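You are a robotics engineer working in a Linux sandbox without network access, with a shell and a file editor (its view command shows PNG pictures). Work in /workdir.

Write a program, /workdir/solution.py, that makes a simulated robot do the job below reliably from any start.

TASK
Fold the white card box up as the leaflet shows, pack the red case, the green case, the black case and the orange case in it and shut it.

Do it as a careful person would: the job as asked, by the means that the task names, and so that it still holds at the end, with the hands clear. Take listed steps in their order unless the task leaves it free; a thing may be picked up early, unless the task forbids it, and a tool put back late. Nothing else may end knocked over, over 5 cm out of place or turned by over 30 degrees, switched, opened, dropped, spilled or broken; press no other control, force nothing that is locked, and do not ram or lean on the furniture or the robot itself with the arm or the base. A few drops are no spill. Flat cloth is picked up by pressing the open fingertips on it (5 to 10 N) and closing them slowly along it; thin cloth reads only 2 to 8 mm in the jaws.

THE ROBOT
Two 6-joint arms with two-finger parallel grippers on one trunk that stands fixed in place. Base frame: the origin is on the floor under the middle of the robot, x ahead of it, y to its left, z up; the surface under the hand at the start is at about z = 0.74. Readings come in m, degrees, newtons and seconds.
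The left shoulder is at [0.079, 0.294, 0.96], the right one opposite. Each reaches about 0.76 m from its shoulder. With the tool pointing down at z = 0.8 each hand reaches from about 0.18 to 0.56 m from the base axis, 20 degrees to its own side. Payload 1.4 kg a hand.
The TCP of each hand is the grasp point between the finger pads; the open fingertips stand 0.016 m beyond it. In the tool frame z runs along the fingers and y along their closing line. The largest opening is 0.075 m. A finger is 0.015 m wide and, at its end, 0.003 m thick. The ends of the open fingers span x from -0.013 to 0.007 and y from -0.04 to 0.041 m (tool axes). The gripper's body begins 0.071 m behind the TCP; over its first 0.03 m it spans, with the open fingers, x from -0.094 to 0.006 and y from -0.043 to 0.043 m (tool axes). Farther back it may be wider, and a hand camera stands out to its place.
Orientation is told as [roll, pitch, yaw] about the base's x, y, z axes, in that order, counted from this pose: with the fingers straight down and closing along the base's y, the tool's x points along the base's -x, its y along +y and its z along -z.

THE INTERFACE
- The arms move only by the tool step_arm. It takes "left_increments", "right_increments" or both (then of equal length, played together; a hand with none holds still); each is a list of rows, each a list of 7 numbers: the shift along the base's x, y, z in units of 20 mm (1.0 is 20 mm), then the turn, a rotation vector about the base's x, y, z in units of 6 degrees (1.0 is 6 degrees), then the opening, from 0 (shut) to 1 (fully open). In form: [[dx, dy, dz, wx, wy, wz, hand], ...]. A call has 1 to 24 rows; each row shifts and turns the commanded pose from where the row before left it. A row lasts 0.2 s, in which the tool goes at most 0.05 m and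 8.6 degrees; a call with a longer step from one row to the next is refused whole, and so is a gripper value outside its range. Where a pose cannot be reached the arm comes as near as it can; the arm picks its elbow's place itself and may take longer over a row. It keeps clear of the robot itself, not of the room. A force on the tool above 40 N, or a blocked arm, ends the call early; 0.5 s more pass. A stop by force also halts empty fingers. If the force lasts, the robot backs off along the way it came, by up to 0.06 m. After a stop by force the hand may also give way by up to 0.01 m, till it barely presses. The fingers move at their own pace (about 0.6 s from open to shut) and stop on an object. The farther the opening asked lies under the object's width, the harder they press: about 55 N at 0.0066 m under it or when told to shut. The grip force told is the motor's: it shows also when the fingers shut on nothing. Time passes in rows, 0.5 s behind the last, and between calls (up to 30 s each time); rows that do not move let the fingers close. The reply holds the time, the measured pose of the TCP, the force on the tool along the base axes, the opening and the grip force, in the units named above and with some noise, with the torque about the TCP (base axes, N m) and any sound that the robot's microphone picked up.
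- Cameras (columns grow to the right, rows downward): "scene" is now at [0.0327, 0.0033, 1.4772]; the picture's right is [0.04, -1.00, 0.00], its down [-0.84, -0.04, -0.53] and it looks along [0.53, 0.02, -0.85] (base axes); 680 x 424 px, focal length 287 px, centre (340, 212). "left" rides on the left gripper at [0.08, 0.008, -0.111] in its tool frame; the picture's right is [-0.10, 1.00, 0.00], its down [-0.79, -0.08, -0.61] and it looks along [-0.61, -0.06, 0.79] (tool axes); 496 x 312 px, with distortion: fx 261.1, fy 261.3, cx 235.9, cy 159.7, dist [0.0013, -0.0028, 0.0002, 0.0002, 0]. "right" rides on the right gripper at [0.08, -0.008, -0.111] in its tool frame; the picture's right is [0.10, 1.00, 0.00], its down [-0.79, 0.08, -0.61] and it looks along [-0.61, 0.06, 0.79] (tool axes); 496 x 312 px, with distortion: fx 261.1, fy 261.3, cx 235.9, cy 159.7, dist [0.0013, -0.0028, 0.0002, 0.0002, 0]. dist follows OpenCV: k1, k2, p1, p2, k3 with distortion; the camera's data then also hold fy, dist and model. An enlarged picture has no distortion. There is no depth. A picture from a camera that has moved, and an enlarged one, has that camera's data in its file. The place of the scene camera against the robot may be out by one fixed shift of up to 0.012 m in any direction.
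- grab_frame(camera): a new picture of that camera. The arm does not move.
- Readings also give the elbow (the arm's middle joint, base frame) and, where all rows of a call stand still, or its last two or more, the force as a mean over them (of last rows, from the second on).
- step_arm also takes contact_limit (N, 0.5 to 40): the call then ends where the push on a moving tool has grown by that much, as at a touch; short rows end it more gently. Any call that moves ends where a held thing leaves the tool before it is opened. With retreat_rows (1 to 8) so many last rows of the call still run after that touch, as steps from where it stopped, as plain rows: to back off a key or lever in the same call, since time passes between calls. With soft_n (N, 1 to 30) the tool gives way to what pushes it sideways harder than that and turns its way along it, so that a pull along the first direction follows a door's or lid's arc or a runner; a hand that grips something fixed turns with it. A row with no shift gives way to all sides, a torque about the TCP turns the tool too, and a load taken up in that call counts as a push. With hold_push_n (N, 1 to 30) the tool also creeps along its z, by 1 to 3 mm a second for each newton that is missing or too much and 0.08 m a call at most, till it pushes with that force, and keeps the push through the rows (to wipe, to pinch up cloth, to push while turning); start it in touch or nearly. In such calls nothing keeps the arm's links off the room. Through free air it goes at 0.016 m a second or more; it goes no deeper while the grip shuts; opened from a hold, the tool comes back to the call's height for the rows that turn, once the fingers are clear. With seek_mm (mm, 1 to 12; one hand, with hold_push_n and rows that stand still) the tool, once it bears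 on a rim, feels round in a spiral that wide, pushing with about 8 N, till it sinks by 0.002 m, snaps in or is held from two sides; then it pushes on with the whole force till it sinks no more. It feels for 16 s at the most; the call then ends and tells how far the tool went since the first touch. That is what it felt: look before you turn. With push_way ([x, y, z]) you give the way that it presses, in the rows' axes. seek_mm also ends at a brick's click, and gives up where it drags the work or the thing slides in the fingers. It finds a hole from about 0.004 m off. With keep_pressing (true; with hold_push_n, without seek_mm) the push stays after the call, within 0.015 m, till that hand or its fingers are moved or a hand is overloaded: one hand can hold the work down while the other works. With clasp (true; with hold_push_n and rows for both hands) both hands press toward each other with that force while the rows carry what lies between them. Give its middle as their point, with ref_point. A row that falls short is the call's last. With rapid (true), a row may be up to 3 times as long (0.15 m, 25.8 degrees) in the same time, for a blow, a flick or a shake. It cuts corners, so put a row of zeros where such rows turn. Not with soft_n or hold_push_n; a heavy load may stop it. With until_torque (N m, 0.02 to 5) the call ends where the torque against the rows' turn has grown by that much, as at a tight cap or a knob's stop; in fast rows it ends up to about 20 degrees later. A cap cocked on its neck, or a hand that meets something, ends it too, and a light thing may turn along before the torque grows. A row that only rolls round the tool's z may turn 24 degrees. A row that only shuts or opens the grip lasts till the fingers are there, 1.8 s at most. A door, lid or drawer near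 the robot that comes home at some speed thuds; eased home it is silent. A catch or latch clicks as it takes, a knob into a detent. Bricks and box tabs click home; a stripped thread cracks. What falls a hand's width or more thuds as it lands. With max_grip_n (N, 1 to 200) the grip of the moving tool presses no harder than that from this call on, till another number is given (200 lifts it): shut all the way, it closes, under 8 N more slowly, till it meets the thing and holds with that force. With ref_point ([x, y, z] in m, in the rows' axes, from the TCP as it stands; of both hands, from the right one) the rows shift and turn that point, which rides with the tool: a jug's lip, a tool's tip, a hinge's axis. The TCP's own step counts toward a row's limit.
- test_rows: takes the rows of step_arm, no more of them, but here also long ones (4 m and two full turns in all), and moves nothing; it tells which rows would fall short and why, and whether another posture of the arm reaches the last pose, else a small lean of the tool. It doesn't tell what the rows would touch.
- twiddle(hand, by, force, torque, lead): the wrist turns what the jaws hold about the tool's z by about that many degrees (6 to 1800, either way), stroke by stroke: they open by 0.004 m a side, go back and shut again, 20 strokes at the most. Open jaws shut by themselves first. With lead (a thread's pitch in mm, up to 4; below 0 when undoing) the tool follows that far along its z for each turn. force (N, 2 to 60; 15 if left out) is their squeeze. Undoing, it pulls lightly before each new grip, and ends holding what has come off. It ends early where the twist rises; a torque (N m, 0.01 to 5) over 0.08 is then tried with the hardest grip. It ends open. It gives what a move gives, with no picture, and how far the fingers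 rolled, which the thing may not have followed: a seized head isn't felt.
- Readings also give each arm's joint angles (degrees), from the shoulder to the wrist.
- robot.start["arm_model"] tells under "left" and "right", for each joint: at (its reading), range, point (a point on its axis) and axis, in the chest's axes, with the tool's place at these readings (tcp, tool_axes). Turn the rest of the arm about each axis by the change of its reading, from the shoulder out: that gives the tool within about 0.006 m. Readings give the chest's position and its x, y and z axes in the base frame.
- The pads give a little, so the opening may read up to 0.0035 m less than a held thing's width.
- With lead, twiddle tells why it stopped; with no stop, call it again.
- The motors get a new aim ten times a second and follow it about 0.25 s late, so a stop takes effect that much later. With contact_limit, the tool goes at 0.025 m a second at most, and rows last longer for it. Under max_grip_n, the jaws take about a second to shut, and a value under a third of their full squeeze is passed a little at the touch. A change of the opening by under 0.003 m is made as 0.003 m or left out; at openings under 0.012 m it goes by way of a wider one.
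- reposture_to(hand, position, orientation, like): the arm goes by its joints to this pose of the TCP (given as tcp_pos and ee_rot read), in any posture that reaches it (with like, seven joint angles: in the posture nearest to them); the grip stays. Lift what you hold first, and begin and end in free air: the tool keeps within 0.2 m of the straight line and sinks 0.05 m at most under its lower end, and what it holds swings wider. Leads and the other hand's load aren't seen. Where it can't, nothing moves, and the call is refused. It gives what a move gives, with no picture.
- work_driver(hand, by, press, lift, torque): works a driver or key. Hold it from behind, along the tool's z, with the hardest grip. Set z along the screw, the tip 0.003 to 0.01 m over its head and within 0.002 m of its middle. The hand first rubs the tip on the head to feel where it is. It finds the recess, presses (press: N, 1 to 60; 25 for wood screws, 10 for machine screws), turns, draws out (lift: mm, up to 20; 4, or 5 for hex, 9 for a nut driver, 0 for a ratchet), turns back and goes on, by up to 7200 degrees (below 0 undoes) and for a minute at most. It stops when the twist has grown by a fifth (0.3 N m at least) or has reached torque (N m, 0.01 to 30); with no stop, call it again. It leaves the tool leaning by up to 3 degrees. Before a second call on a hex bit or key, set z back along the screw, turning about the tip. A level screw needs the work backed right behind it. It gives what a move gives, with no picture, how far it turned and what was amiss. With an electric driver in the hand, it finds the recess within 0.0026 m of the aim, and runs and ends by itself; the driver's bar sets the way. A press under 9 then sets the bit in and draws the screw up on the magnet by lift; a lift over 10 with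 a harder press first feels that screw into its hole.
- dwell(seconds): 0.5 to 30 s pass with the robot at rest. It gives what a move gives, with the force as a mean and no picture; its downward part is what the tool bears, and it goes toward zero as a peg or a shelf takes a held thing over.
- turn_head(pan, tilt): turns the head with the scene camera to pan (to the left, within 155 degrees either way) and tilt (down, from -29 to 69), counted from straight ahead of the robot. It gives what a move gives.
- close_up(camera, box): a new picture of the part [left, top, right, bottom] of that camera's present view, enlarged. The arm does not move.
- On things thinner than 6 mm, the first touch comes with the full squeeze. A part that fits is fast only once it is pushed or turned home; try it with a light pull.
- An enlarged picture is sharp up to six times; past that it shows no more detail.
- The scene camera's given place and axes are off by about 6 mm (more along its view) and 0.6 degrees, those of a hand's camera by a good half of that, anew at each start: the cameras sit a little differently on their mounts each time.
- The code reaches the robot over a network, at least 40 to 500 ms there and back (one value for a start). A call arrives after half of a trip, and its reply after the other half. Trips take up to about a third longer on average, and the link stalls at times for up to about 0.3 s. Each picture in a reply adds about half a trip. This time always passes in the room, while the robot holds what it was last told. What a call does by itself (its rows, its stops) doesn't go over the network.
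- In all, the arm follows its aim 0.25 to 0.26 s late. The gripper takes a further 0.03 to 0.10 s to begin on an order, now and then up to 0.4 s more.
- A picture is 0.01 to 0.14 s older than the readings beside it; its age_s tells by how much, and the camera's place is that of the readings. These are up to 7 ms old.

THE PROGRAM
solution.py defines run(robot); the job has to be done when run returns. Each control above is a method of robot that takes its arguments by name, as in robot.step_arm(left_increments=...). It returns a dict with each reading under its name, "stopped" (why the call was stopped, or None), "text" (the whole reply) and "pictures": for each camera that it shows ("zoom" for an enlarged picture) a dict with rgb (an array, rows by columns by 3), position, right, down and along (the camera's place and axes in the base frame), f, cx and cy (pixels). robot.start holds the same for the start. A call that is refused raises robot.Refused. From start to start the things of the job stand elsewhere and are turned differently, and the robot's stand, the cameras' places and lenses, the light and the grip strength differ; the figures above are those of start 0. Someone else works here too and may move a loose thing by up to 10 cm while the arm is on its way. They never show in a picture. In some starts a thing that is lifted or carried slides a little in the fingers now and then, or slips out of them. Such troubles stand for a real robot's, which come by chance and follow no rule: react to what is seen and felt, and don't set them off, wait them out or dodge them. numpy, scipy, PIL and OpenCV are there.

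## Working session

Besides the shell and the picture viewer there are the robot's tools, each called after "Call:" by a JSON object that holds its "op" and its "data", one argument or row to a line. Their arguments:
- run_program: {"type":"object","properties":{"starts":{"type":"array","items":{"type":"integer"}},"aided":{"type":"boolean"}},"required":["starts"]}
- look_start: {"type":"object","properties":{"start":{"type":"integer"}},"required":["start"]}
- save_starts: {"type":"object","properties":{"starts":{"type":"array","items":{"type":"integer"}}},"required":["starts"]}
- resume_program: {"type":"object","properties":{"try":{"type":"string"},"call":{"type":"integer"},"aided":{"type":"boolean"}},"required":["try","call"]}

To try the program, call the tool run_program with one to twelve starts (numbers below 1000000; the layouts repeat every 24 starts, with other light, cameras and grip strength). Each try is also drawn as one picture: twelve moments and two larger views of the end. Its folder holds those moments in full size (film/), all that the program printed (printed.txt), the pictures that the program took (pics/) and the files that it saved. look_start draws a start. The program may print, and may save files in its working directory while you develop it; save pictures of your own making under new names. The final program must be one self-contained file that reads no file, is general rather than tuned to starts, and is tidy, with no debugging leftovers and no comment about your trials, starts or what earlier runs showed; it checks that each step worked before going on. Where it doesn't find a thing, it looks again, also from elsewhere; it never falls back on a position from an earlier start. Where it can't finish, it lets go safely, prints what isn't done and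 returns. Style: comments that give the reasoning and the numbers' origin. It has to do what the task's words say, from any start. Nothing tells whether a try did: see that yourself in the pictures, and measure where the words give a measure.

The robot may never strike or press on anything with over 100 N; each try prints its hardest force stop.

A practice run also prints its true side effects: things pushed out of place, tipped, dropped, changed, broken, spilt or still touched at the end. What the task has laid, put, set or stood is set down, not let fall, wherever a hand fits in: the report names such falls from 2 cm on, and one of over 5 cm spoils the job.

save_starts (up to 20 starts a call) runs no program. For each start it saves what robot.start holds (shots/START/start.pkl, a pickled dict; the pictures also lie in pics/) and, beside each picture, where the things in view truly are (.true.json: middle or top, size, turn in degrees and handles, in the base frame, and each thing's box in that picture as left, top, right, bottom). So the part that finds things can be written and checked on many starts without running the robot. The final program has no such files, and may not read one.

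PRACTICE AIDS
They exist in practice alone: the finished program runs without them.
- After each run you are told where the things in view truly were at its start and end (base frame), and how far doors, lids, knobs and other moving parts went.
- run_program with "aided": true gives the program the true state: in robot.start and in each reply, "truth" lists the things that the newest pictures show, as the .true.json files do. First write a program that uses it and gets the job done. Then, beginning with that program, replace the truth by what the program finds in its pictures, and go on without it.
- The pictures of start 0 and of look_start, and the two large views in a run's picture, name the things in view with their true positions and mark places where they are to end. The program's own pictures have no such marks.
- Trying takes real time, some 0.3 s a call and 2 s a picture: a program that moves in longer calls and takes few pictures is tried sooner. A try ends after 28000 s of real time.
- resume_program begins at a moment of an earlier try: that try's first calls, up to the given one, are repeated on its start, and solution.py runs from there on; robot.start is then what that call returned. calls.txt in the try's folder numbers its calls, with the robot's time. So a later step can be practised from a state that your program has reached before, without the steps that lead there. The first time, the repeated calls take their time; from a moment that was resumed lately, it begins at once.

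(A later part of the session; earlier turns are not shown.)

Call:
{"op": "run_program", "data": {
  "starts": [0]
}}

```text
start 0: the program crashed; ended at 22 s after 14 calls; force stops 0; side effects: none; picture: runs/004_start0/film.png
truly, at the start (base frame, m): white card box middle [0.471, 0.06, 0.741], turned 78.0 degrees; red case middle [0.391, 0.29, 0.749], turned 112.0 degrees; white card box inside top [0.469, 0.061, 0.743], turned 78.0 degrees; green case middle [0.471, 0.317, 0.749], turned -115.0 degrees; black case middle [0.466, -0.195, 0.749], turned -148.0 degrees; orange case middle [0.369, -0.135, 0.749], turned -36.0 degrees; white card box right lid wing middle [0.33, 0.189, 0.741], turned to 0.0 degrees (shut 90.0, open 0.0); pressure plate middle [0.325, -0.45, 0.744], turned -90.0 degrees; thumb nut middle [0.34, -0.565, 0.747], turned -90.0 degrees; white card box right back ear middle [0.411, 0.183, 0.741], turned to 0.0 degrees (shut 90.0, open 0.0); mould clamp middle [0.46, -0.45, 0.776], turned -90.0 degrees; white card box lid middle [0.313, 0.093, 0.741], turned to -0.0 degrees (shut 90.0, open 0.0); pink mould half middle [0.43, -0.595, 0.748], turned -90.0 degrees; stout brass core middle [0.34, -0.34, 0.751], turned -90.0 degrees; thumb nut middle [0.34, -0.63, 0.747], turned -90.0 degrees; white card box back wall middle [0.389, 0.077, 0.741], turned to -0.0 degrees (shut 90.0, open 0.0)
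truly, at the end (base frame, m): white card box middle [0.471, 0.06, 0.741], turned 78.0 degrees; black case middle [0.466, -0.195, 0.749], turned -148.0 degrees; orange case middle [0.369, -0.135, 0.749], turned -36.0 degrees; white card box left back ear middle [0.368, -0.029, 0.741], turned to 0.0 degrees (shut 90.0, open 0.0); white card box left lid wing middle [0.29, -0.002, 0.741], turned to 0.0 degrees (shut 90.0, open 0.0); white card box back wall middle [0.389, 0.077, 0.741], turned to -0.0 degrees (shut 90.0, open 0.0); white card box lid middle [0.313, 0.093, 0.741], turned to -0.0 degrees (shut 90.0, open 0.0); pressure plate middle [0.325, -0.45, 0.744], turned -90.0 degrees; thumb nut middle [0.34, -0.565, 0.747], turned -90.0 degrees; white card box left side middle [0.449, -0.046, 0.741], turned to 0.0 degrees (shut 90.0, open 0.0); mould clamp middle [0.46, -0.45, 0.776], turned -90.0 degrees; white card box lid flap middle [0.241, 0.108, 0.741], turned to 0.0 degrees (shut 90.0, open 0.0); pink mould half middle [0.43, -0.595, 0.748], turned -90.0 degrees; stout brass core middle [0.34, -0.34, 0.751], turned -90.0 degrees; thumb nut middle [0.34, -0.63, 0.747], turned -90.0 degrees; white card box right lid wing middle [0.33, 0.189, 0.741], turned to 0.0 degrees (shut 90.0, open 0.0)
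truly, parts that move: white card box right lid wing turns from 90 (shut) to 0 (open) degrees: 0 at the start, 0 to 0 on the way, 0 at the end; white card box right back ear turns from 90 (shut) to 0 (open) degrees: 0 at the start, 0 to 0 on the way, 0 at the end; white card box lid turns from 90 (shut) to 0 (open) degrees: -0 at the start, -0 to -0 on the way, -0 at the end; white card box back wall turns from 90 (shut) to 0 (open) degrees: -0 at the start, -0 to -0 on the way, -0 at the end; white card box left back ear turns from 90 (shut) to 0 (open) degrees: 0 at the start, 0 to 0 on the way, 0 at the end; white card box left lid wing turns from 90 (shut) to 0 (open) degrees: 0 at the start, 0 to 0 on the way, 0 at the end; white card box left side turns from 90 (shut) to 0 (open) degrees: 0 at the start, 0 to 0 on the way, 0 at the end; white card box lid flap turns from 90 (shut) to 0 (open) degrees: 0 at the start, 0 to 0 on the way, 0 at the end
_tcp_pos: [0.3406, -0.0024, 0.955]
left_ee_rot: [-1.7, -0.8, -0.2]
left_wrist_force: [-1.9, 2.6, -0.5]
left_torque: [-0.03, -0.08, 0.0]
left_opening: 0.0749
left_grip_force: 0.0
left_joint angles: [42.7, 39.0, 0.0, 57.7, 81.5, 89.3, 42.5]
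left_elbow: [0.197, 0.174, 1.1649]
right_tcp_pos: [0.3547, -0.4805, 0.9531]
right_ee_rot: [-0.8, -0.2, -0.2]
right_wrist_force: [-1.1, -0.8, -0.7]
right_torque: [-0.01, 0.02, 0.0]
right_opening: 0.0749
right_grip_force: 0.0
right_joint angles: [-27.8, 24.5, 0.0, 80.8, 74.2, 90.6, -27.6]
right_elbow: [0.175, -0.36, 1.1999]
left joints allow a turn about the tool's z of: [170.0, -70.0]
chest position: [-0.0, 0.0, 0.9601]
chest axes: [[1.0, 0.0, 0.0], [0.0, 1.0, 0.0], [0.0, 0.0, 1.0]]
head pan, tilt: [2.4, 57.7]
1.4251112937927246
b 3.7 None L [0.3405, -0.0026, 0.9551] [-1.8, -0.8, -0.2] [-2.1, 0.0, -0.4] 0.0749 R [0.3547, -0.4805, 0.9531] [-0.8, -0.2, -0.2] <class 'dict'> []
2.0308761596679688
c 7.6 None L [0.3477, -0.008, 0.9465] [0.6, -1.8, -89.5] [2.2, -1.5, 0.5] 0.0749 R [0.3547, -0.4805, 0.9531] [-0.8, -0.2, -0.2] <class 'dict'> []
d 10.2 None L [0.3406, -0.0, 0.9476] [52.7, 0.1, -90.0] [0.2, -1.6, 0.0] 0.0 R [0.3547, -0.4805, 0.9531] [-0.8, -0.2, -0.2] <class 'dict'> []
d 12.9 None L [0.3426, -0.0051, 0.9542] [0.9, -2.0, -90.2] [-1.7, 1.7, -2.1] 0.0 R [0.3547, -0.4805, 0.9531] [-0.8, -0.2, -0.2] <class 'dict'> []
e 16.5 None L [0.3423, -0.0043, 0.9473] [-1.0, -0.4, -0.6] [0.0, 0.1, -0.2] 0.0 R [0.3547, -0.4805, 0.9531] [-0.8, -0.2, -0.2] <class 'dict'> []
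f 18.9 None L [0.3396, -0.0005, 0.9489] [0.1, -53.6, -0.5] [0.1, -1.8, -0.4] 0.0 R [0.3547, -0.4805, 0.9531] [-0.8, -0.2, -0.2] <class 'dict'> []
g 21.3 None L [0.3397, -0.0003, 0.9485] [0.0, -53.6, -0.4] [0.9, -1.2, -0.5] 0.0749 R [0.3547, -0.4805, 0.9531] [-0.8, -0.2, -0.2] <class 'dict'> []
Traceback (most recent call last):
  File "solution.py", line 27, in run
    r=robot.grab_frame(camera='left'); show(r,'h')
                                       ~~~~^^^^^^^
  File "solution.py", line 4, in show
    print(tag, r['time'], r['stopped'], 'L',r['left_tcp_pos'],r['left_ee_rot'],r['left_wrist_force'],r['left_opening'],'R',r['right_tcp_pos'],r['right_ee_rot'], type(r.get('pictures')), list(r.get('pictures',[])))
               ~^^^^^^^^
KeyError: 'time'
```

```bash
cd /workdir; cat > mont.py <<'EOF'
import sys
from PIL import Image, ImageDraw
def mont(files,out,cols=2,w=680):
    ims=[Image.open(f).convert('RGB') for f in files]
    h=int(w*424/680)
    rows=(len(ims)+cols-1)//cols
    im=Image.new('RGB',(w*cols,h*rows))
    for i,a in enumerate(ims):
        a=a.resize((w,h),Image.LANCZOS); ImageDraw.Draw(a).text((3,3),files[i].split('/')[-1],fill=(255,255,0))
        im.paste(a,((i%cols)*w,(i//cols)*h))
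    im.save(out)
if __name__=='__main__':
    mont(sys.argv[3:],'/workdir/pics/m.png',int(sys.argv[1]),int(sys.argv[2]))
EOF
python3 mont.py 2 680 runs/004_start0/g{0,1,2,3,4}.png runs/004_start0/pics/*left.png; ls runs/004_start0/pics; cat runs/004_start0/calls.txt | cut -c1-150; python3 -c "import numba" ; python3 -c "import cv2,scipy,numpy;print(cv2.__version__,scipy.__version__,numpy.__version__)"; python3 -c "import matplotlib"
```

```text
000_left.json
000_left.png
000_right.json
000_right.png
000_scene.json
000_scene.png
003_zoom.json
003_zoom.png
006_zoom.json
006_zoom.png
008_zoom.json
008_zoom.png
014_zoom.json
014_zoom.png
016_zoom.json
016_zoom.png
017_left.json
017_left.png
1 2.6 s step_arm
2 3.7 s step_arm
3 3.8 s close_up
4 7.6 s step_arm
5 7.6 s close_up
6 10.2 s step_arm
7 10.3 s close_up
8 12.9 s step_arm
9 16.5 s step_arm
10 18.9 s step_arm
11 18.9 s close_up
12 21.3 s step_arm
13 21.3 s close_up
14 21.6 s grab_frame
4.12.0 1.16.1 2.3.5Traceback (most recent call last):
  File "<string>", line 1, in <module>
    import numba
ModuleNotFoundError: No module named 'numba'
Traceback (most recent call last):
  File "<string>", line 1, in <module>
    import matplotlib
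ModuleNotFoundError: No module named 'matplotlib'
```

View /workdir/pics/m.png

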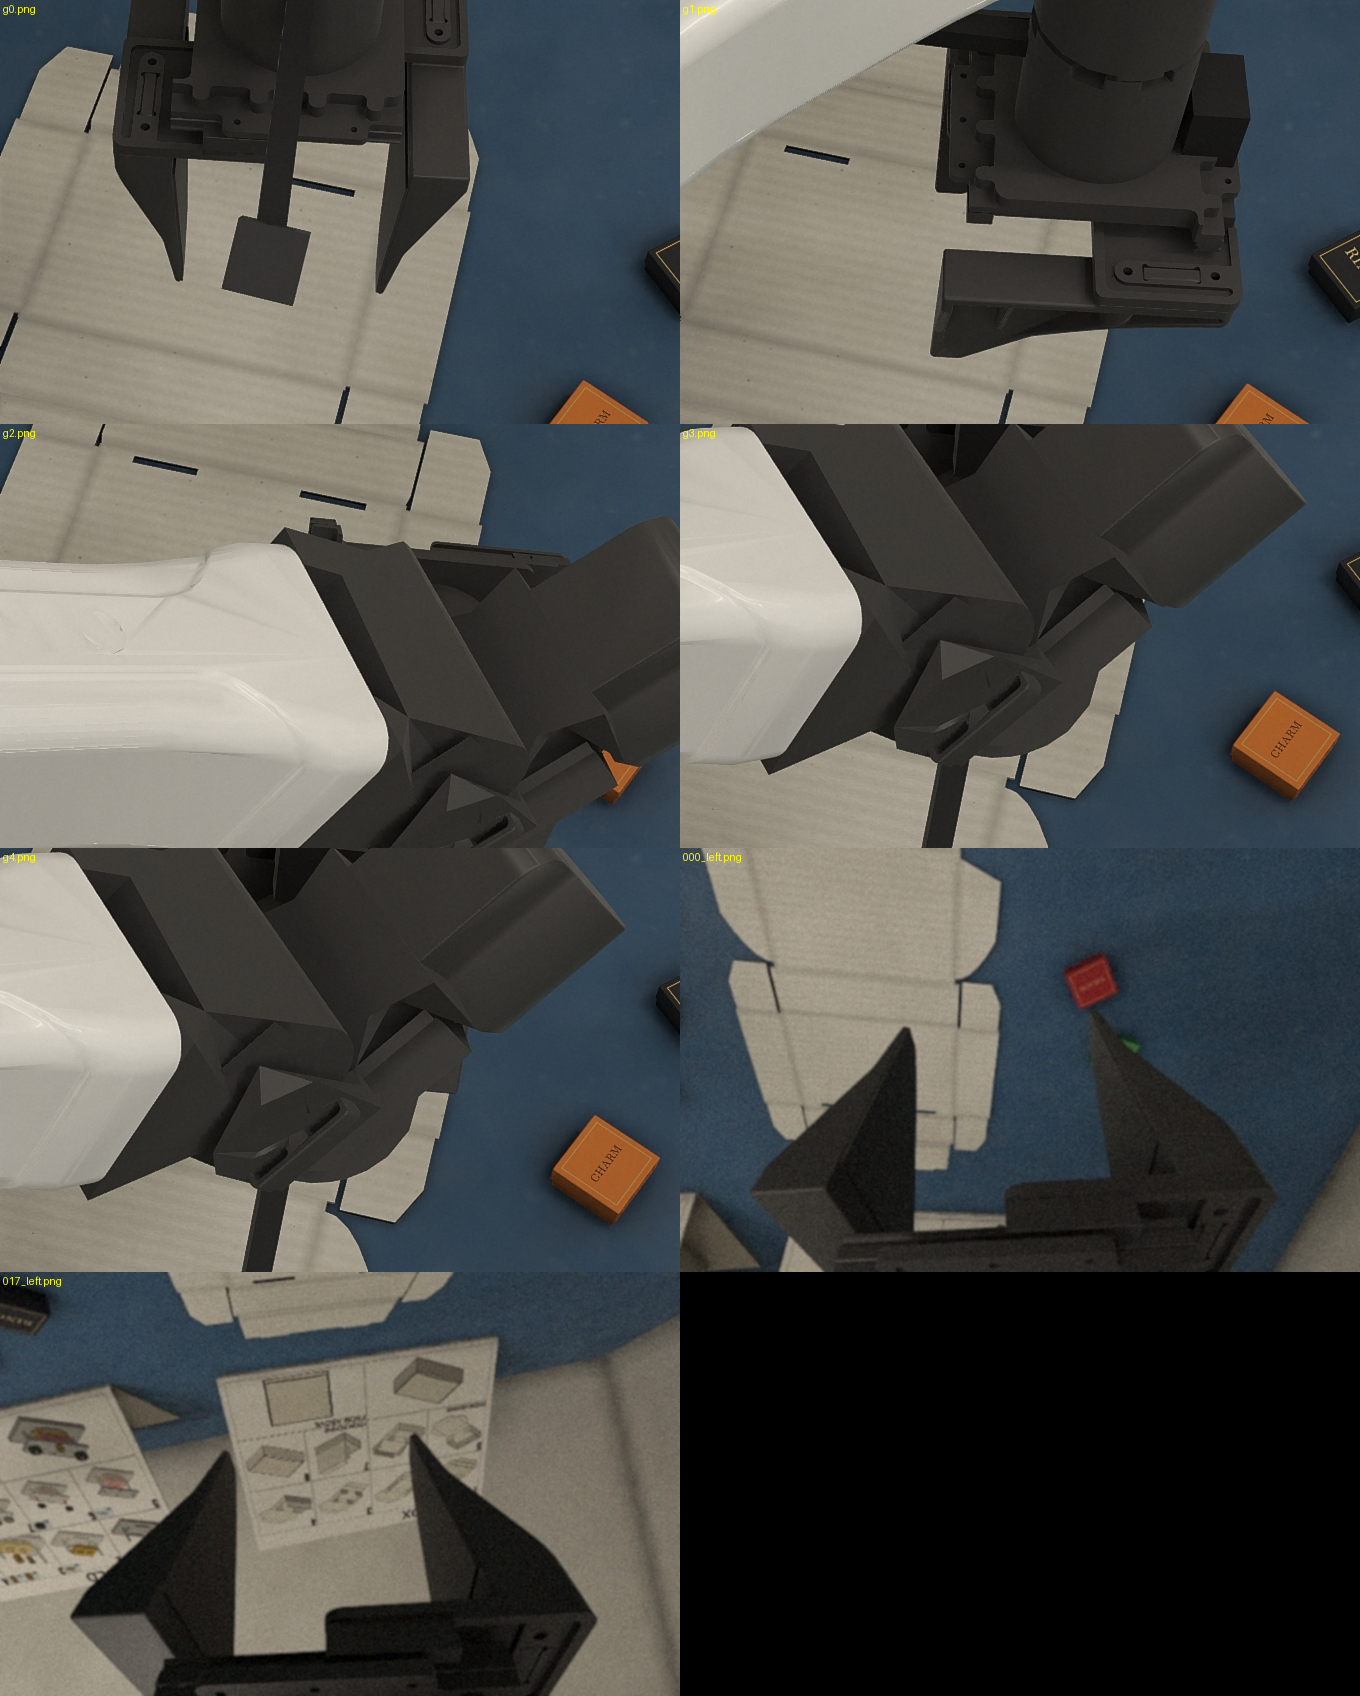

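```bash
cd /workdir; mkdir -p dev; python3 -c "
import pickle,numpy as np
np.set_printoptions(precision=4,suppress=True)
from scipy.spatial.transform import Rotation as Rot
for i in (0,5,10):
  s=pickle.load(open(f'shots/{i}/start.pkl','rb'))
  for h in ('left','right'):
    m=s['arm_model'][h]
    # undo to zero pose
    P=np.array(m['point']);A=np.array(m['axis']);q=np.radians(m['at']);tcp=np.array(m['tcp']);T=np.array(m['tool_axes']).T
    q0=np.radians([0,0,0,90,0,90,0])
    for j in range(7):
        if j==2: continue
        R=Rot.from_rotvec(A[j]/np.linalg.norm(A[j])*(q0[j]-q[j])).as_matrix()
        for k in range(j+1,7):
            P[k]=P[j]+R@(P[k]-P[j]);A[k]=R@A[k]
        tcp=P[j]+R@(tcp-P[j]);T=R@T
    print(i,h,P[[0,1,3,4,5,6]].ravel(),A[[0,1,3,4,5,6]].round(3).ravel(),tcp,T.round(3).ravel())
"

```

```text
0 left [ 0.06    0.3    -0.0409  0.08    0.2999  0.      0.0799  0.3     0.264
  0.325   0.3     0.324   0.3989  0.2999  0.3635  0.4343  0.3     0.3241] [ 0.  0. -1.  0.  1.  0.  0.  1.  0.  0.  1. -0. -0.  0.  1. -1. -0. -0.] [0.5653 0.3    0.2801] [ 0. -0.  1. -0.  1.  0. -1.  0.  0.]
0 right [ 0.06   -0.3    -0.0409  0.08   -0.3     0.      0.08   -0.3     0.264
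  0.325  -0.3     0.324   0.3989 -0.2999  0.3636  0.4343 -0.3     0.324 ] [ 0.  0.  1.  0.  1.  0.  0.  1. -0.  0.  1. -0.  0. -0. -1.  1.  0.  0.] [ 0.5653 -0.3     0.28  ] [ 0. -0.  1. -0.  1.  0. -1. -0.  0.]
5 left [ 0.06    0.3    -0.0409  0.08    0.3     0.      0.0801  0.2999  0.264
  0.3251  0.3     0.3239  0.399   0.2999  0.3634  0.4344  0.3     0.3239] [ 0.  0. -1.  0.  1.  0.  0.  1. -0.  0.  1. -0.  0. -0.  1. -1.  0.  0.] [0.5653 0.3    0.2798] [-0.  0.  1.  0.  1. -0. -1. -0. -0.]
5 right [ 0.06   -0.3    -0.0409  0.08   -0.3     0.      0.08   -0.3     0.264
  0.325  -0.3     0.324   0.3991 -0.3     0.3635  0.4343 -0.3     0.324 ] [ 0.  0.  1. -0.  1.  0. -0.  1. -0. -0.  1. -0.  0.  0. -1.  1.  0.  0.] [ 0.5653 -0.3     0.28  ] [ 0. -0.  1. -0.  1.  0. -1. -0.  0.]
10 left [ 0.06    0.3    -0.0409  0.08    0.3     0.      0.08    0.3     0.264
  0.325   0.2999  0.324   0.399   0.3     0.3636  0.4343  0.3001  0.324 ] [ 0.  0. -1.  0.  1.  0.  0.  1.  0.  0.  1.  0. -0.  0.  1. -1. -0. -0.] [0.5653 0.3    0.2801] [ 0. -0.  1.  0.  1.  0. -1.  0.  0.]
10 right [ 0.06   -0.3    -0.0409  0.08   -0.3    -0.      0.08   -0.2999  0.264
  0.3251 -0.3     0.324   0.399  -0.3001  0.3634  0.4344 -0.3     0.324 ] [ 0.  0.  1.  0.  1.  0.  0.  1. -0.  0.  1. -0.  0. -0. -1.  1. -0.  0.] [ 0.5653 -0.3     0.28  ] [ 0.  0.  1. -0.  1. -0. -1. -0.  0.]
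```

```bash
cd /workdir; cat > dev/kin.py <<'EOF'
import numpy as np, cv2
from scipy.spatial.transform import Rotation as Rot
from scipy.optimize import least_squares
rad, deg = np.radians, np.degrees
def Rx(a): c,s=np.cos(a),np.sin(a); return np.array([[1,0,0],[0,c,-s],[0,s,c]])
def Ry(a): c,s=np.cos(a),np.sin(a); return np.array([[c,0,s],[0,1,0],[-s,0,c]])
def Rz(a): c,s=np.cos(a),np.sin(a); return np.array([[c,-s,0],[s,c,0],[0,0,1]])
def expm(v): return cv2.Rodrigues(np.asarray(v,float))[0]
def logm(R): return Rot.from_matrix(R).as_rotvec()
DOWN=np.diag([-1.,1,-1])
T0=np.array([[0,0,1.],[0,1,0],[-1,0,0]])
SIDE={'left':1,'right':-1}
LO=rad([-148,-88,2,-88,2,-118]); HI=rad([173,118,175,88,178,118])
def rpy(r,p,y): return Rz(rad(y))@Ry(rad(p))@Rx(rad(r))@DOWN
def frames(h,q):
    s=SIDE[h]; R=Rz(-s*q[0]); p=np.array([.06,.3*s,.96]); P=[p];A=[np.array([0,0,-s])]
    p=p+R@[.02,0,0]; P.append(p);A.append(R[:,1]); R=R@Ry(q[1])
    p=p+R@[0,0,.264]; P.append(p);A.append(R[:,1]); R=R@Ry(q[2]-np.pi/2)
    p=p+R@[.245,0,.06]; P.append(p);A.append(R[:,1]); R=R@Ry(q[3])
    p=p+R@[.074,0,0]; P.append(p);A.append(s*R[:,2]); R=R@Rz(s*(q[4]-np.pi/2))
    P.append(p);A.append(-s*R[:,0]); R=R@Rx(-s*q[5])
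    return np.array(P),np.array(A),p+R@[.1663,0,-.044],R@T0
def fk(h,q): return frames(h,q)[2:]
def ik(h,p,R):
    s=SIDE[h]; W=p-.1663*R[:,2]-.044*R[:,0]-[.06,.3*s,.96]
    phi=np.arctan2(W[1],W[0]); M=Rz(-phi)@R@T0.T
    th=np.arctan2(-M[2,0],M[0,0]); psi=np.arcsin(np.clip(M[1,0],-1,1)); rho=np.arctan2(-M[1,2],M[1,1])
    a=np.hypot(W[0],W[1])-.02-.074*np.cos(th); b=W[2]+.074*np.sin(th)
    l1=.264;l2=np.hypot(.245,.06);d=np.hypot(a,b)
    c=(d*d-l1*l1-l2*l2)/(2*l1*l2)
    if abs(c)>1: return None
    e=np.arccos(c); q2=np.arctan2(a,b)-np.arctan2(l2*np.sin(e),l1+l2*np.cos(e)); q4=e+np.arctan2(.06,.245)
    return np.array([-s*phi,q2,q4,th-q2-(q4-np.pi/2),np.pi/2+s*psi,-s*rho])
def margin(h,p,R):
    q=ik(h,p,R)
    return -99 if q is None else deg(min((q-LO).min(),(HI-q).min()))
def proj(p,X):
    d=np.asarray(X,float)-p['position']; z=d@p['along']
    return np.stack([p['cx']+p['f']*(d@p['right'])/z,p['cy']+p.get('fy',p['f'])*(d@p['down'])/z],-1)
EOF
cat > dev/rob.py <<'EOF'
import pickle, time
from PIL import Image
np.set_printoptions(precision=4,suppress=True,linewidth=200)
HANDS=('left','right')
class Rob:
    def __init__(s,robot):
        s.robot=robot; s.r=robot.start; s.scene=robot.start.get('pictures',{}).get('scene'); s.log=[]
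        s.cmd={h:s.pose(h) for h in HANDS}; s.g={h:min(1,s.r[h+'_opening']/.075) for h in HANDS}
        s.n=0
    def pose(s,h): return np.array(s.r[h+'_tcp_pos']),rpy(*s.r[h+'_ee_rot'])
    def q(s,h): return rad(np.delete(s.r[h+'_joint angles'],2))
    def F(s,h): return np.array(s.r[h+'_wrist_force'])
    def go(s,v=.02,w=6,hold=0,n=None,**kw):
        paths={h:kw.pop(h) for h in HANDS if h in kw}
        for h in paths:
            if isinstance(paths[h],tuple): paths[h]=[paths[h]]
        N=max(len(p) for p in paths.values()); rows={h:[] for h in paths}
        for i in range(N):
            k=n or 1; seg={}
            for h,P in paths.items():
                t=P[min(i,len(P)-1)]; p0,R0=s.cmd[h]
                p=p0 if t[0] is None else np.array(t[0],float); R=R0 if t[1] is None else t[1]; g=t[2] if len(t)>2 else s.g[h]
                rv=logm(R@R0.T); seg[h]=(p-p0,rv,s.g[h],g); s.cmd[h]=(p,R); s.g[h]=g
                k=max(k,int(np.ceil(max(np.linalg.norm(p-p0)/v,deg(np.linalg.norm(rv))/w)-1e-6)))
            for h,(d,rv,g0,g) in seg.items():
                rows[h]+=[[*map(float,d/k/.02),*map(float,deg(rv)/k/6),float(g0+(g-g0)*(j+1)/k)] for j in range(k)]
        for h in rows: rows[h]+=[[0.]*6+[float(s.g[h])]]*hold
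        L=len(next(iter(rows.values())))
        for i in range(0,L,24):
            s.r=s.robot.step_arm(**{h+'_increments':rows[h][i:i+24] for h in rows},**kw)
            if s.r['stopped']:
                print('STOP',s.r['stopped'])
                for h in rows: s.cmd[h]=s.pose(h)
                break
        return s.r
    def show(s,tag,hs=HANDS):
        print(tag,s.r['time'],*[f"{h[0]} {np.array(s.r[h+'_tcp_pos'])} {s.r[h+'_ee_rot']} e{(s.pose(h)[0]-s.cmd[h][0])*1000} F{s.r[h+'_wrist_force']} o{s.r[h+'_opening']}" for h in hs])
    def keep(s,name,p,r=None):
        s.log.append(dict(name=name,pic=p,r={k:v for k,v in s.r.items() if k not in('pictures','arm_model')},cmd=dict(s.cmd),truth=(r or {}).get('truth')))
        Image.fromarray(p['rgb']).save(name+'.png')
        pickle.dump(s.log[-1],open(name+'.pkl','wb'))
    def grab(s,cam,name):
        r=s.robot.grab_frame(camera=cam); p=r['pictures'][cam]; s.keep(name,p,r); s.last=r; return p
    def zoom(s,X,name,w=57,cam='scene'):
        if s.scene is None: s.scene=s.robot.grab_frame(camera='scene')['pictures']['scene']
        u,v=proj(s.scene,X)
        r=s.robot.close_up(camera='scene',box=[int(u-w),int(v-w*.62),int(u+w),int(v+w*.62)])
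        s.keep(name,r['pictures']['zoom'],r); s.last=r; return r['pictures']['zoom']
    def angles(s,r=None):
        t=(r or s.last).get('truth') or []
        print('   ',{o['name'][15:]:o['now'] for o in t if 'now' in o and 'box' in o['name']},[(o['centre'],o['yaw'],o['tilt']) for o in t if o['name']=='white card box'])
EOF
cat > dev/e1.py <<'EOF'
def run(robot):
    s=Rob(robot)
    print(s.q('left'),ik('left',*s.pose('left')),s.q('right'),ik('right',*s.pose('right')))
    s.go(right=([.3,-.25,.95],DOWN))
    for i,(x,y) in enumerate([(.38,.107),(.49,.107),(.63,.107)]):
        s.zoom([x,y,.74],f'b{i}')
    print(list(s.last))
    s.zoom([.5,.107,.74],'ball',115)
    s.angles()
    # gripper from the side
    s.go(right=([.50,-.05,1.0],Rz(rad(30))@Ry(rad(-90))@DOWN,1)); s.show('a')
    s.zoom(s.pose('right')[0]+[-.04,0,0],'g0')
    R=s.cmd['right'][1]
    s.go(right=(None,R@Rz(rad(90)),1)); s.show('a')
    s.zoom(s.pose('right')[0]+[-.04,0,0],'g1')
    s.go(right=(None,R@Rz(rad(-90)),0)); s.show('a')
    s.zoom(s.pose('right')[0]+[-.04,0,0],'g2')
    s.go(right=(None,R,0)); s.show('a')
    s.zoom(s.pose('right')[0]+[-.04,0,0],'g3')
    s.go(right=([.3,-.25,.95],DOWN,1)); s.show('a')
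    rng=np.random.default_rng(0)
    for h in ('right','left'):
        sg=SIDE[h]; k=0
        while k<14:
            p=np.array([rng.uniform(.33,.52),.107+rng.uniform(-.08,.08),rng.uniform(.80,.9)])
            R=Rz(rad(rng.uniform(-40,40)-sg*40))@Ry(rad(rng.uniform(-25,10)))@Rx(rad(rng.uniform(-25,25)))@DOWN
            if margin(h,p,R)<8: continue
            s.go(**{h:(p,R,1)},v=.04,w=8); s.show(f'{h}{k}',[h]); s.grab(h,f'c_{h}{k}'); k+=1
        s.go(**{h:([.3,sg*.35,.95],DOWN,1)})
EOF
cat > mk.sh <<'EOF'
#!/bin/bash
cd /workdir/dev; for f in "$@"; do cat $f.py; echo; done > ../solution.py
EOF
chmod +x mk.sh; ./mk.sh kin rob e1
```

```text
(no output)
```

Call:
{"op": "run_program", "data": {
  "starts": [10],
  "aided": true
}}

```text
start 10: the program ran to its end; ended at 93 s after 74 calls; force stops 0; side effects: none; picture: runs/005_start10/film.png
truly, at the start (base frame, m): white card box middle [0.478, 0.107, 0.741], turned -90.0 degrees; red case middle [0.612, 0.307, 0.749], turned -174.0 degrees; white card box inside top [0.48, 0.107, 0.743], turned -90.0 degrees; green case middle [0.484, 0.32, 0.749], turned 71.0 degrees; black case middle [0.453, -0.168, 0.749], turned -104.0 degrees; orange case middle [0.638, -0.156, 0.749], turned -28.0 degrees; white card box right front ear middle [0.393, -0.001, 0.741], turned to -0.0 degrees (shut 90.0, open 0.0); white card box inner wall middle [0.346, 0.107, 0.741], turned to 0.0 degrees (shut 90.0, open 0.0); white card box wall top middle [0.37, 0.107, 0.741], turned to -0.0 degrees (shut 90.0, open 0.0); white card box front wall middle [0.395, 0.107, 0.741], turned to -0.0 degrees (shut 90.0, open 0.0); white card box right side middle [0.479, -0.001, 0.741], turned to 0.0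 degrees (shut 90.0, open 0.0); white card box left front ear middle [0.393, 0.215, 0.741], turned to -0.0 degrees (shut 90.0, open 0.0); slim brass core middle [0.44, -0.28, 0.751], turned -90.0 degrees; white card box right back ear middle [0.561, -0.001, 0.741], turned to 0.0 degrees (shut 90.0, open 0.0); white card box back wall middle [0.562, 0.107, 0.741], turned to -0.0 degrees (shut 90.0, open 0.0); white card box left side middle [0.478, 0.215, 0.741], turned to 0.0 degrees (shut 90.0, open 0.0)
truly, at the end (base frame, m): white card box middle [0.478, 0.107, 0.741], turned -90.0 degrees; red case middle [0.612, 0.307, 0.749], turned -174.0 degrees; white card box inside top [0.48, 0.107, 0.743], turned -90.0 degrees; green case middle [0.484, 0.32, 0.749], turned 71.0 degrees; black case middle [0.453, -0.168, 0.749], turned -104.0 degrees; orange case middle [0.638, -0.156, 0.749], turned -28.0 degrees; stout brass core middle [0.44, -0.34, 0.751], turned -90.0 degrees; slim brass core middle [0.44, -0.28, 0.751], turned -90.0 degrees; white card box left front ear middle [0.393, 0.215, 0.741], turned to -0.0 degrees (shut 90.0, open 0.0); pressure plate middle [0.425, -0.45, 0.744], turned -90.0 degrees; white card box left side middle [0.478, 0.215, 0.741], turned to 0.0 degrees (shut 90.0, open 0.0); yellow mould half middle [0.53, -0.31, 0.748], turned -90.0 degrees; white card box inner wall middle [0.346, 0.107, 0.741], turned to 0.0 degrees (shut 90.0, open 0.0); white card box wall top middle [0.37, 0.107, 0.741], turned to -0.0 degrees (shut 90.0, open 0.0); thumb nut middle [0.44, -0.565, 0.747], turned -90.0 degrees; white card box front wall middle [0.395, 0.107, 0.741], turned to -0.0 degrees (shut 90.0, open 0.0)
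truly, parts that move: white card box right front ear turns from 90 (shut) to 0 (open) degrees: -0 at the start, -0 to -0 on the way, -0 at the end; white card box inner wall turns from 90 (shut) to 0 (open) degrees: 0 at the start, 0 to 0 on the way, 0 at the end; white card box wall top turns from 90 (shut) to 0 (open) degrees: -0 at the start, -0 to -0 on the way, -0 at the end; white card box front wall turns from 90 (shut) to 0 (open) degrees: -0 at the start, -0 to -0 on the way, -0 at the end; white card box right side turns from 90 (shut) to 0 (open) degrees: 0 at the start, 0 to 0 on the way, 0 at the end; white card box left front ear turns from 90 (shut) to 0 (open) degrees: -0 at the start, -0 to -0 on the way, -0 at the end; white card box right back ear turns from 90 (shut) to 0 (open) degrees: 0 at the start, 0 to 0 on the way, 0 at the end; white card box back wall turns from 90 (shut) to 0 (open) degrees: -0 at the start, -0 to -0 on the way, -0 at the end
r [0.4278 0.043  0.8891] [13.7, -23.5, 45.2] e[-1.6526  1.7703 -9.0943] F[-1.7, -1.2, -0.6] o0.0747
right6 41.7 r [0.3668 0.0958 0.8165] [-4.9, -22.8, 58.3] e[ 3.1269  6.7093 10.2105] F[0.4, 0.2, 0.7] o0.0747
right7 43.3 r [0.347  0.0412 0.8859] [-16.3, -7.6, 50.9] e[ 3.023   2.9478 -0.9854] F[1.2, 1.6, 0.9] o0.0747
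right8 45.8 r [0.5104 0.0618 0.8576] [19.1, -19.9, 2.3] e[1.1012 2.9123 6.3826] F[2.4, 1.7, -0.5] o0.0747
right9 48.5 r [0.3574 0.0798 0.8669] [-12.4, -12.7, 71.8] e[ 1.4568  2.7847 -4.6918] F[0.8, 1.4, -0.7] o0.0747
right10 49.9 r [0.3783 0.1464 0.8686] [-7.6, -22.3, 58.0] e[ 4.1608 -0.4009  4.2295] F[-2.1, -4.1, -0.8] o0.0747
right11 51.8 r [0.4757 0.0433 0.8479] [21.2, -18.9, 32.2] e[3.5374 2.431  5.3144] F[-3.4, -2.5, -0.2] o0.0747
right12 53.8 r [0.3515 0.0282 0.829 ] [17.0, -15.5, 78.5] e[ 3.4924  0.4161 -3.2921] F[0.2, -0.1, 0.1] o0.0747
right13 56.1 r [0.3714 0.1305 0.8832] [-18.6, -19.2, 48.6] e[3.7374 1.6946 4.3155] F[0.7, 1.8, 0.3] o0.0747
left0 65.4 l [0.4273 0.1617 0.8239] [-14.8, -5.6, -73.3] e[1.1652 4.2183 2.1933] F[-2.0, 0.4, 0.5] o0.075
left1 67.1 l [0.344  0.1503 0.879 ] [-11.2, -14.4, -48.3] e[ 1.1895 -0.4223 -3.1227] F[1.6, 0.0, -0.3] o0.075
left2 68.5 l [0.3975 0.1192 0.8534] [8.7, -3.1, -51.6] e[-1.0846 -0.1052  0.618 ] F[-1.3, 1.6, 0.0] o0.075
left3 70.2 l [0.4354 0.089  0.8637] [-9.4, -13.0, -33.2] e[-0.673   0.0328  1.3097] F[-1.7, -0.2, 1.3] o0.075
left4 72.1 l [0.434  0.1253 0.8574] [23.8, -4.6, -48.9] e[ 0.3077  0.3253 -3.6798] F[1.0, -0.7, -0.3] o0.075
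left5 74.3 l [0.4126 0.1616 0.8116] [-11.6, 7.5, -10.3] e[ 1.2753 -0.2824  3.4676] F[-2.3, 0.6, 0.6] o0.075
left6 76.2 l [0.3324 0.1042 0.8192] [22.5, 6.3, -2.3] e[ 0.1007 -0.0813  0.9288] F[-2.3, 1.8, -0.6] o0.075
left7 78.0 l [0.443  0.1086 0.8787] [21.4, -15.4, -27.3] e[-1.7352 -0.8257 -4.5718] F[0.3, -0.6, 0.2] o0.075
left8 80.1 l [0.4149 0.1491 0.8469] [3.7, -14.2, -64.9] e[ 1.3571 -1.669  -3.1938] F[0.4, -0.6, -0.6] o0.075
left9 82.2 l [0.3588 0.0304 0.8454] [-8.6, -4.0, -18.9] e[1.6296 1.2019 2.0109] F[-2.1, 1.7, -1.1] o0.075
left10 83.8 l [0.36   0.059  0.8405] [13.5, -17.4, -38.1] e[ 1.064   0.1114 -2.7265] F[1.5, -1.4, -0.7] o0.075
left11 85.7 l [0.3816 0.1443 0.8525] [-4.1, -8.9, -8.4] e[-1.7655  0.387  -4.3192] F[-0.7, 0.1, -1.0] o0.075
left12 87.1 l [0.4546 0.1177 0.8641] [-17.2, -18.6, -8.1] e[-3.3383 -0.2095  1.2541] F[-1.9, 0.9, -0.6] o0.075
left13 89.2 l [0.4042 0.1018 0.825 ] [-10.4, -17.8, -50.8] e[ 3.0247 -0.9126  3.3472] F[-0.4, 0.2, 0.0] o0.075
```

```bash
cd /workdir; head -5 runs/005_start10/printed.txt | cut -c1-400; python3 mont.py 2 680 runs/005_start10/{g0,g1,g2,g3,b0,b1}.png
```

```text
[-0.733   0.082   1.8518  1.2025  1.5813 -0.7295] [-0.732   0.083   1.8514  1.2028  1.5809 -0.7286] [0.8011 0.3578 1.508  1.2723 1.576  0.7976] [0.8008 0.3585 1.5079 1.2715 1.5745 0.7973]
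['stopped', 'text', '5.97 times; it has an f, cx and cy of its own', 'truth', 'pictures']
    {'right front ear': -0.0, 'right side': 0.0, 'left front ear': -0.0, 'inner wall': 0.0, 'right back ear': 0.0} [([0.478, 0.107, 0.741], -90.0, 0)]
a 8.1 l [0.2329 0.4972 0.9519] [0.6, 0.2, 0.2] e[-0.1  0.1  0. ] F[-0.1, -0.6, -0.1] o0.075 r [ 0.4995 -0.0535  0.9987] [30.6, -89.3, -1.2] e[-0.5 -3.5 -1.3] F[-1.1, -1.3, 0.8] o0.075
a 12.1 l [0.233  0.4971 0.9519] [0.6, 0.2, 0.2] e[0. 0. 0.] F[-0.7, 0.0, 0.7] o0.075 r [ 0.5015 -0.0483  1.0048] [90.2, -0.2, -59.8] e[1.5 1.7 4.8] F[-0.1, 0.5, 0.2] o0.075
```

View /workdir/pics/m.png

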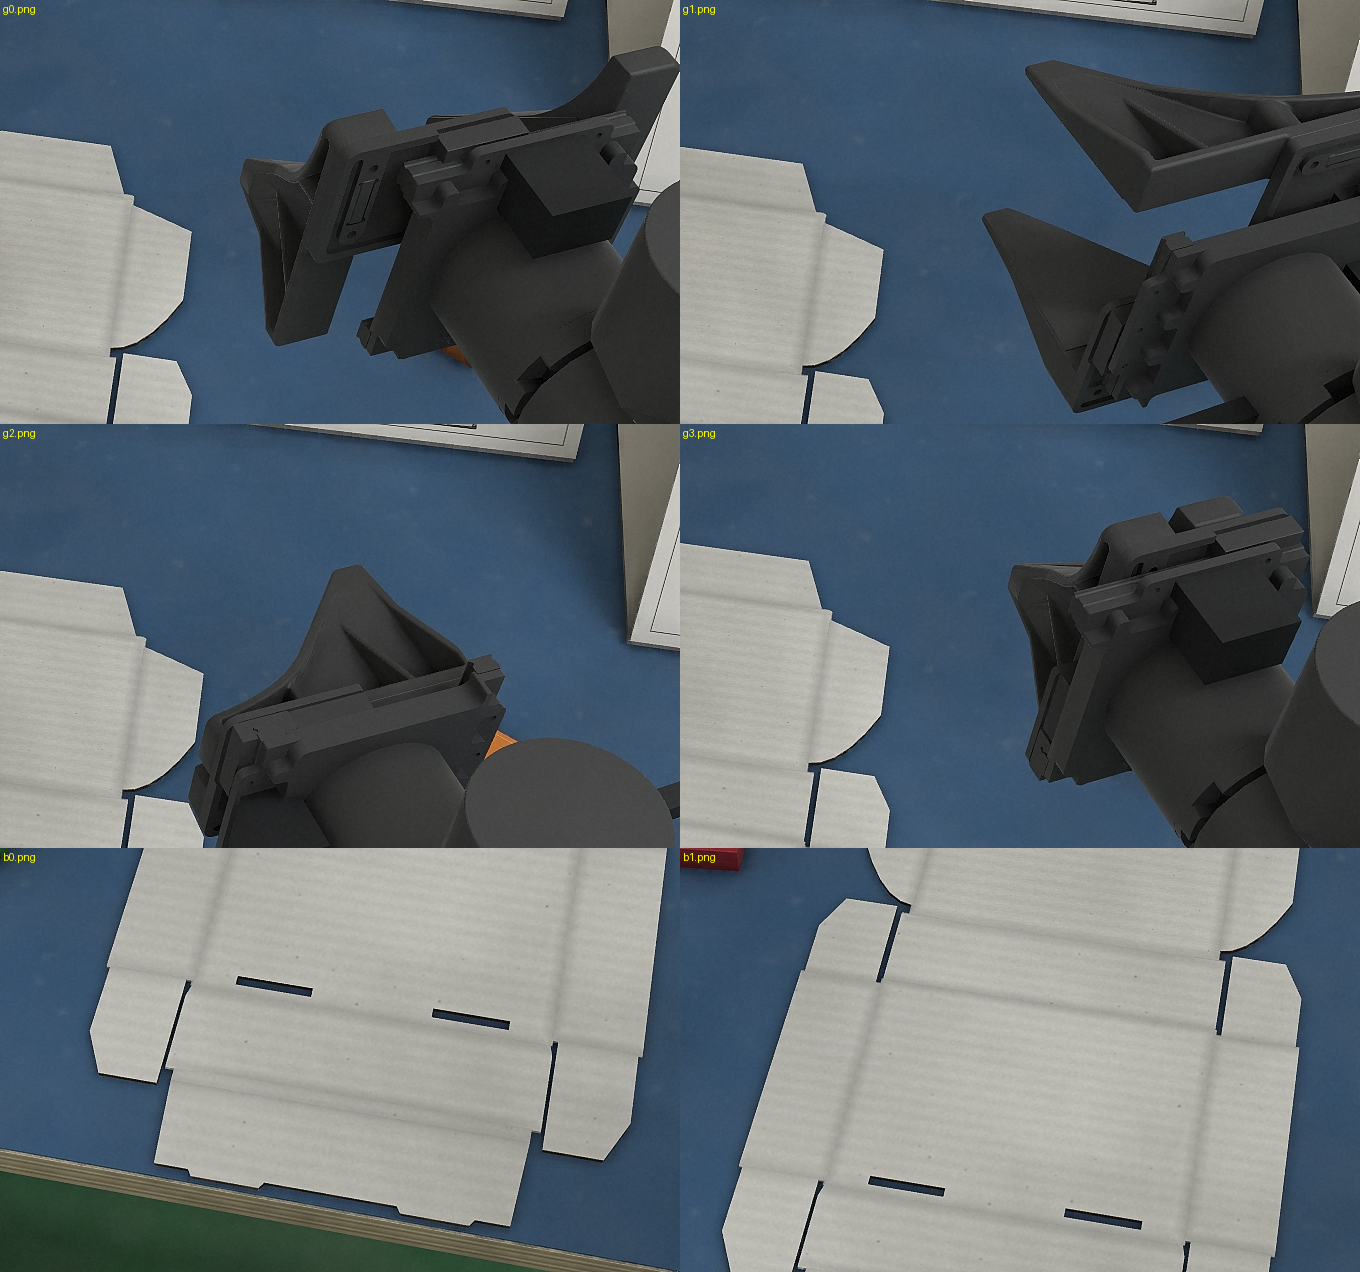

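```bash
cd /workdir/dev; cat > t_rect.py <<'EOF'
from kin import *
import pickle
from PIL import Image
S=2.5 # px/mm
# box frame: u = toward lid, v = to left
us=np.arange(-170,270,1/S); vs=np.arange(150,-150,-1/S)
U,V=np.meshgrid(us,vs)
X=np.stack([.4785+U/1000,.107+V/1000,0*U+.742],-1)
out=np.zeros(U.shape+(3,),np.uint8)
for n,lo,hi in (('b0',-200,-40),('b1',-40,80),('b2',80,300)):
    p=pickle.load(open(f'../runs/005_start10/{n}.pkl','rb'))['pic']
    uv=proj(p,X).astype(np.float32)
    im=cv2.remap(p['rgb'],uv[...,0]-.5,uv[...,1]-.5,cv2.INTER_CUBIC)
    m=(U>=lo)&(U<hi); out[m]=im[m]
np.save('rect.npy',out)
o=out.copy()
for u in range(-160,270,20):
    x=int((u+170)*S); cv2.line(o,(x,0),(x,8),(255,255,0)); cv2.putText(o,str(u),(x-12,20),0,.35,(255,255,0))
for v in range(-140,150,20):
    y=int((150-v)*S); cv2.line(o,(0,y),(8,y),(255,255,0)); cv2.putText(o,str(v),(10,y+3),0,.35,(255,255,0))
Image.fromarray(o).save('../pics/m.png')
m=(out[...,0].astype(int)>125).astype(np.uint8)
cs,_=cv2.findContours(m,cv2.RETR_LIST,cv2.CHAIN_APPROX_NONE)
for c in cs:
    if cv2.contourArea(c)>200:
        a=cv2.approxPolyDP(c,1.6,True)[:,0]
        print([(round(x/S-170,1),round(150-y/S,1)) for x,y in a.tolist()])
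EOF
python3 t_rect.py
```

```text
[(-68.8, -34.8), (-64.4, -35.2), (-64.0, -70.8), (-64.8, -71.6), (-68.8, -71.6), (-69.6, -70.8), (-69.6, -35.6)]
[(-68.8, 58.8), (-64.8, 58.0), (-64.4, 22.8), (-65.2, 22.0), (-69.2, 22.0), (-70.0, 23.2), (-70.0, 58.0)]
[(-162.4, 72.4), (-162.4, 57.2), (-165.6, 54.8), (-165.2, 24.4), (-162.4, 22.8), (-162.0, -36.4), (-164.8, -38.4), (-165.2, -41.6), (-164.8, -68.8), (-161.6, -71.2), (-161.6, -86.0), (-124.4, -88.8), (-117.2, -88.4), (-116.0, -89.2), (-116.4, -92.8), (-79.6, -92.8), (-74.4, -91.2), (-70.4, -92.4), (-71.2, -94.8), (-124.4, -95.2), (-124.0, -122.0), (-104.8, -131.6), (-71.6, -131.2), (-70.8, -133.2), (40.8, -132.8), (44.0, -132.4), (44.0, -131.2), (46.0, -130.4), (74.0, -130.4), (93.2, -120.8), (93.2, -93.6), (44.0, -94.0), (43.6, -92.0), (46.8, -91.2), (47.2, -90.0), (89.2, -90.0), (90.0, -86.4), (95.6, -86.8), (96.8, -92.8), (101.2, -99.2), (109.2, -106.4), (119.6, -113.2), (132.8, -119.6), (179.6, -119.2), (192.8, -86.0), (198.4, -86.0), (199.2, -80.8), (200.8, -79.6), (232.8, -68.8), (232.4, 58.8), (198.4, 70.8), (198.8, 73.2), (197.6, 76.0), (192.0, 76.0), (179.2, 109.2), (132.0, 109.2), (118.8, 102.4), (108.4, 95.6), (100.0, 87.6), (96.0, 81.2), (95.2, 76.0), (88.8, 74.8), (88.4, 79.2), (46.4, 78.8), (43.2, 79.6), (43.6, 82.4), (92.4, 82.8), (92.4, 109.6), (73.2, 119.2), (43.6, 118.8), (43.2, 120.8), (12.8, 121.2), (-71.2, 120.4), (-72.4, 118.4), (-105.6, 118.8), (-125.2, 108.8), (-125.2, 81.6), (-71.6, 82.0), (-71.2, 79.6), (-72.0, 78.8), (-75.2, 78.4), (-80.0, 80.0), (-117.6, 79.2), (-116.8, 76.0), (-118.4, 75.2)]
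[(-169.6, 140.8), (-170.0, 64.0), (-170.0, 69.6), (-169.2, 69.6), (-170.0, 71.6), (-169.2, 72.4), (-169.2, 74.4), (-170.0, 74.4), (-169.2, 75.6), (-170.0, 76.8), (-169.2, 77.2), (-169.2, 81.2), (-170.0, 82.0), (-169.2, 82.4), (-169.2, 101.2), (-170.0, 102.0), (-169.2, 102.4), (-170.0, 103.6), (-169.2, 106.0), (-169.2, 111.6), (-170.0, 112.0), (-169.2, 112.4), (-169.2, 121.2), (-170.0, 122.0), (-169.2, 124.4)]
```

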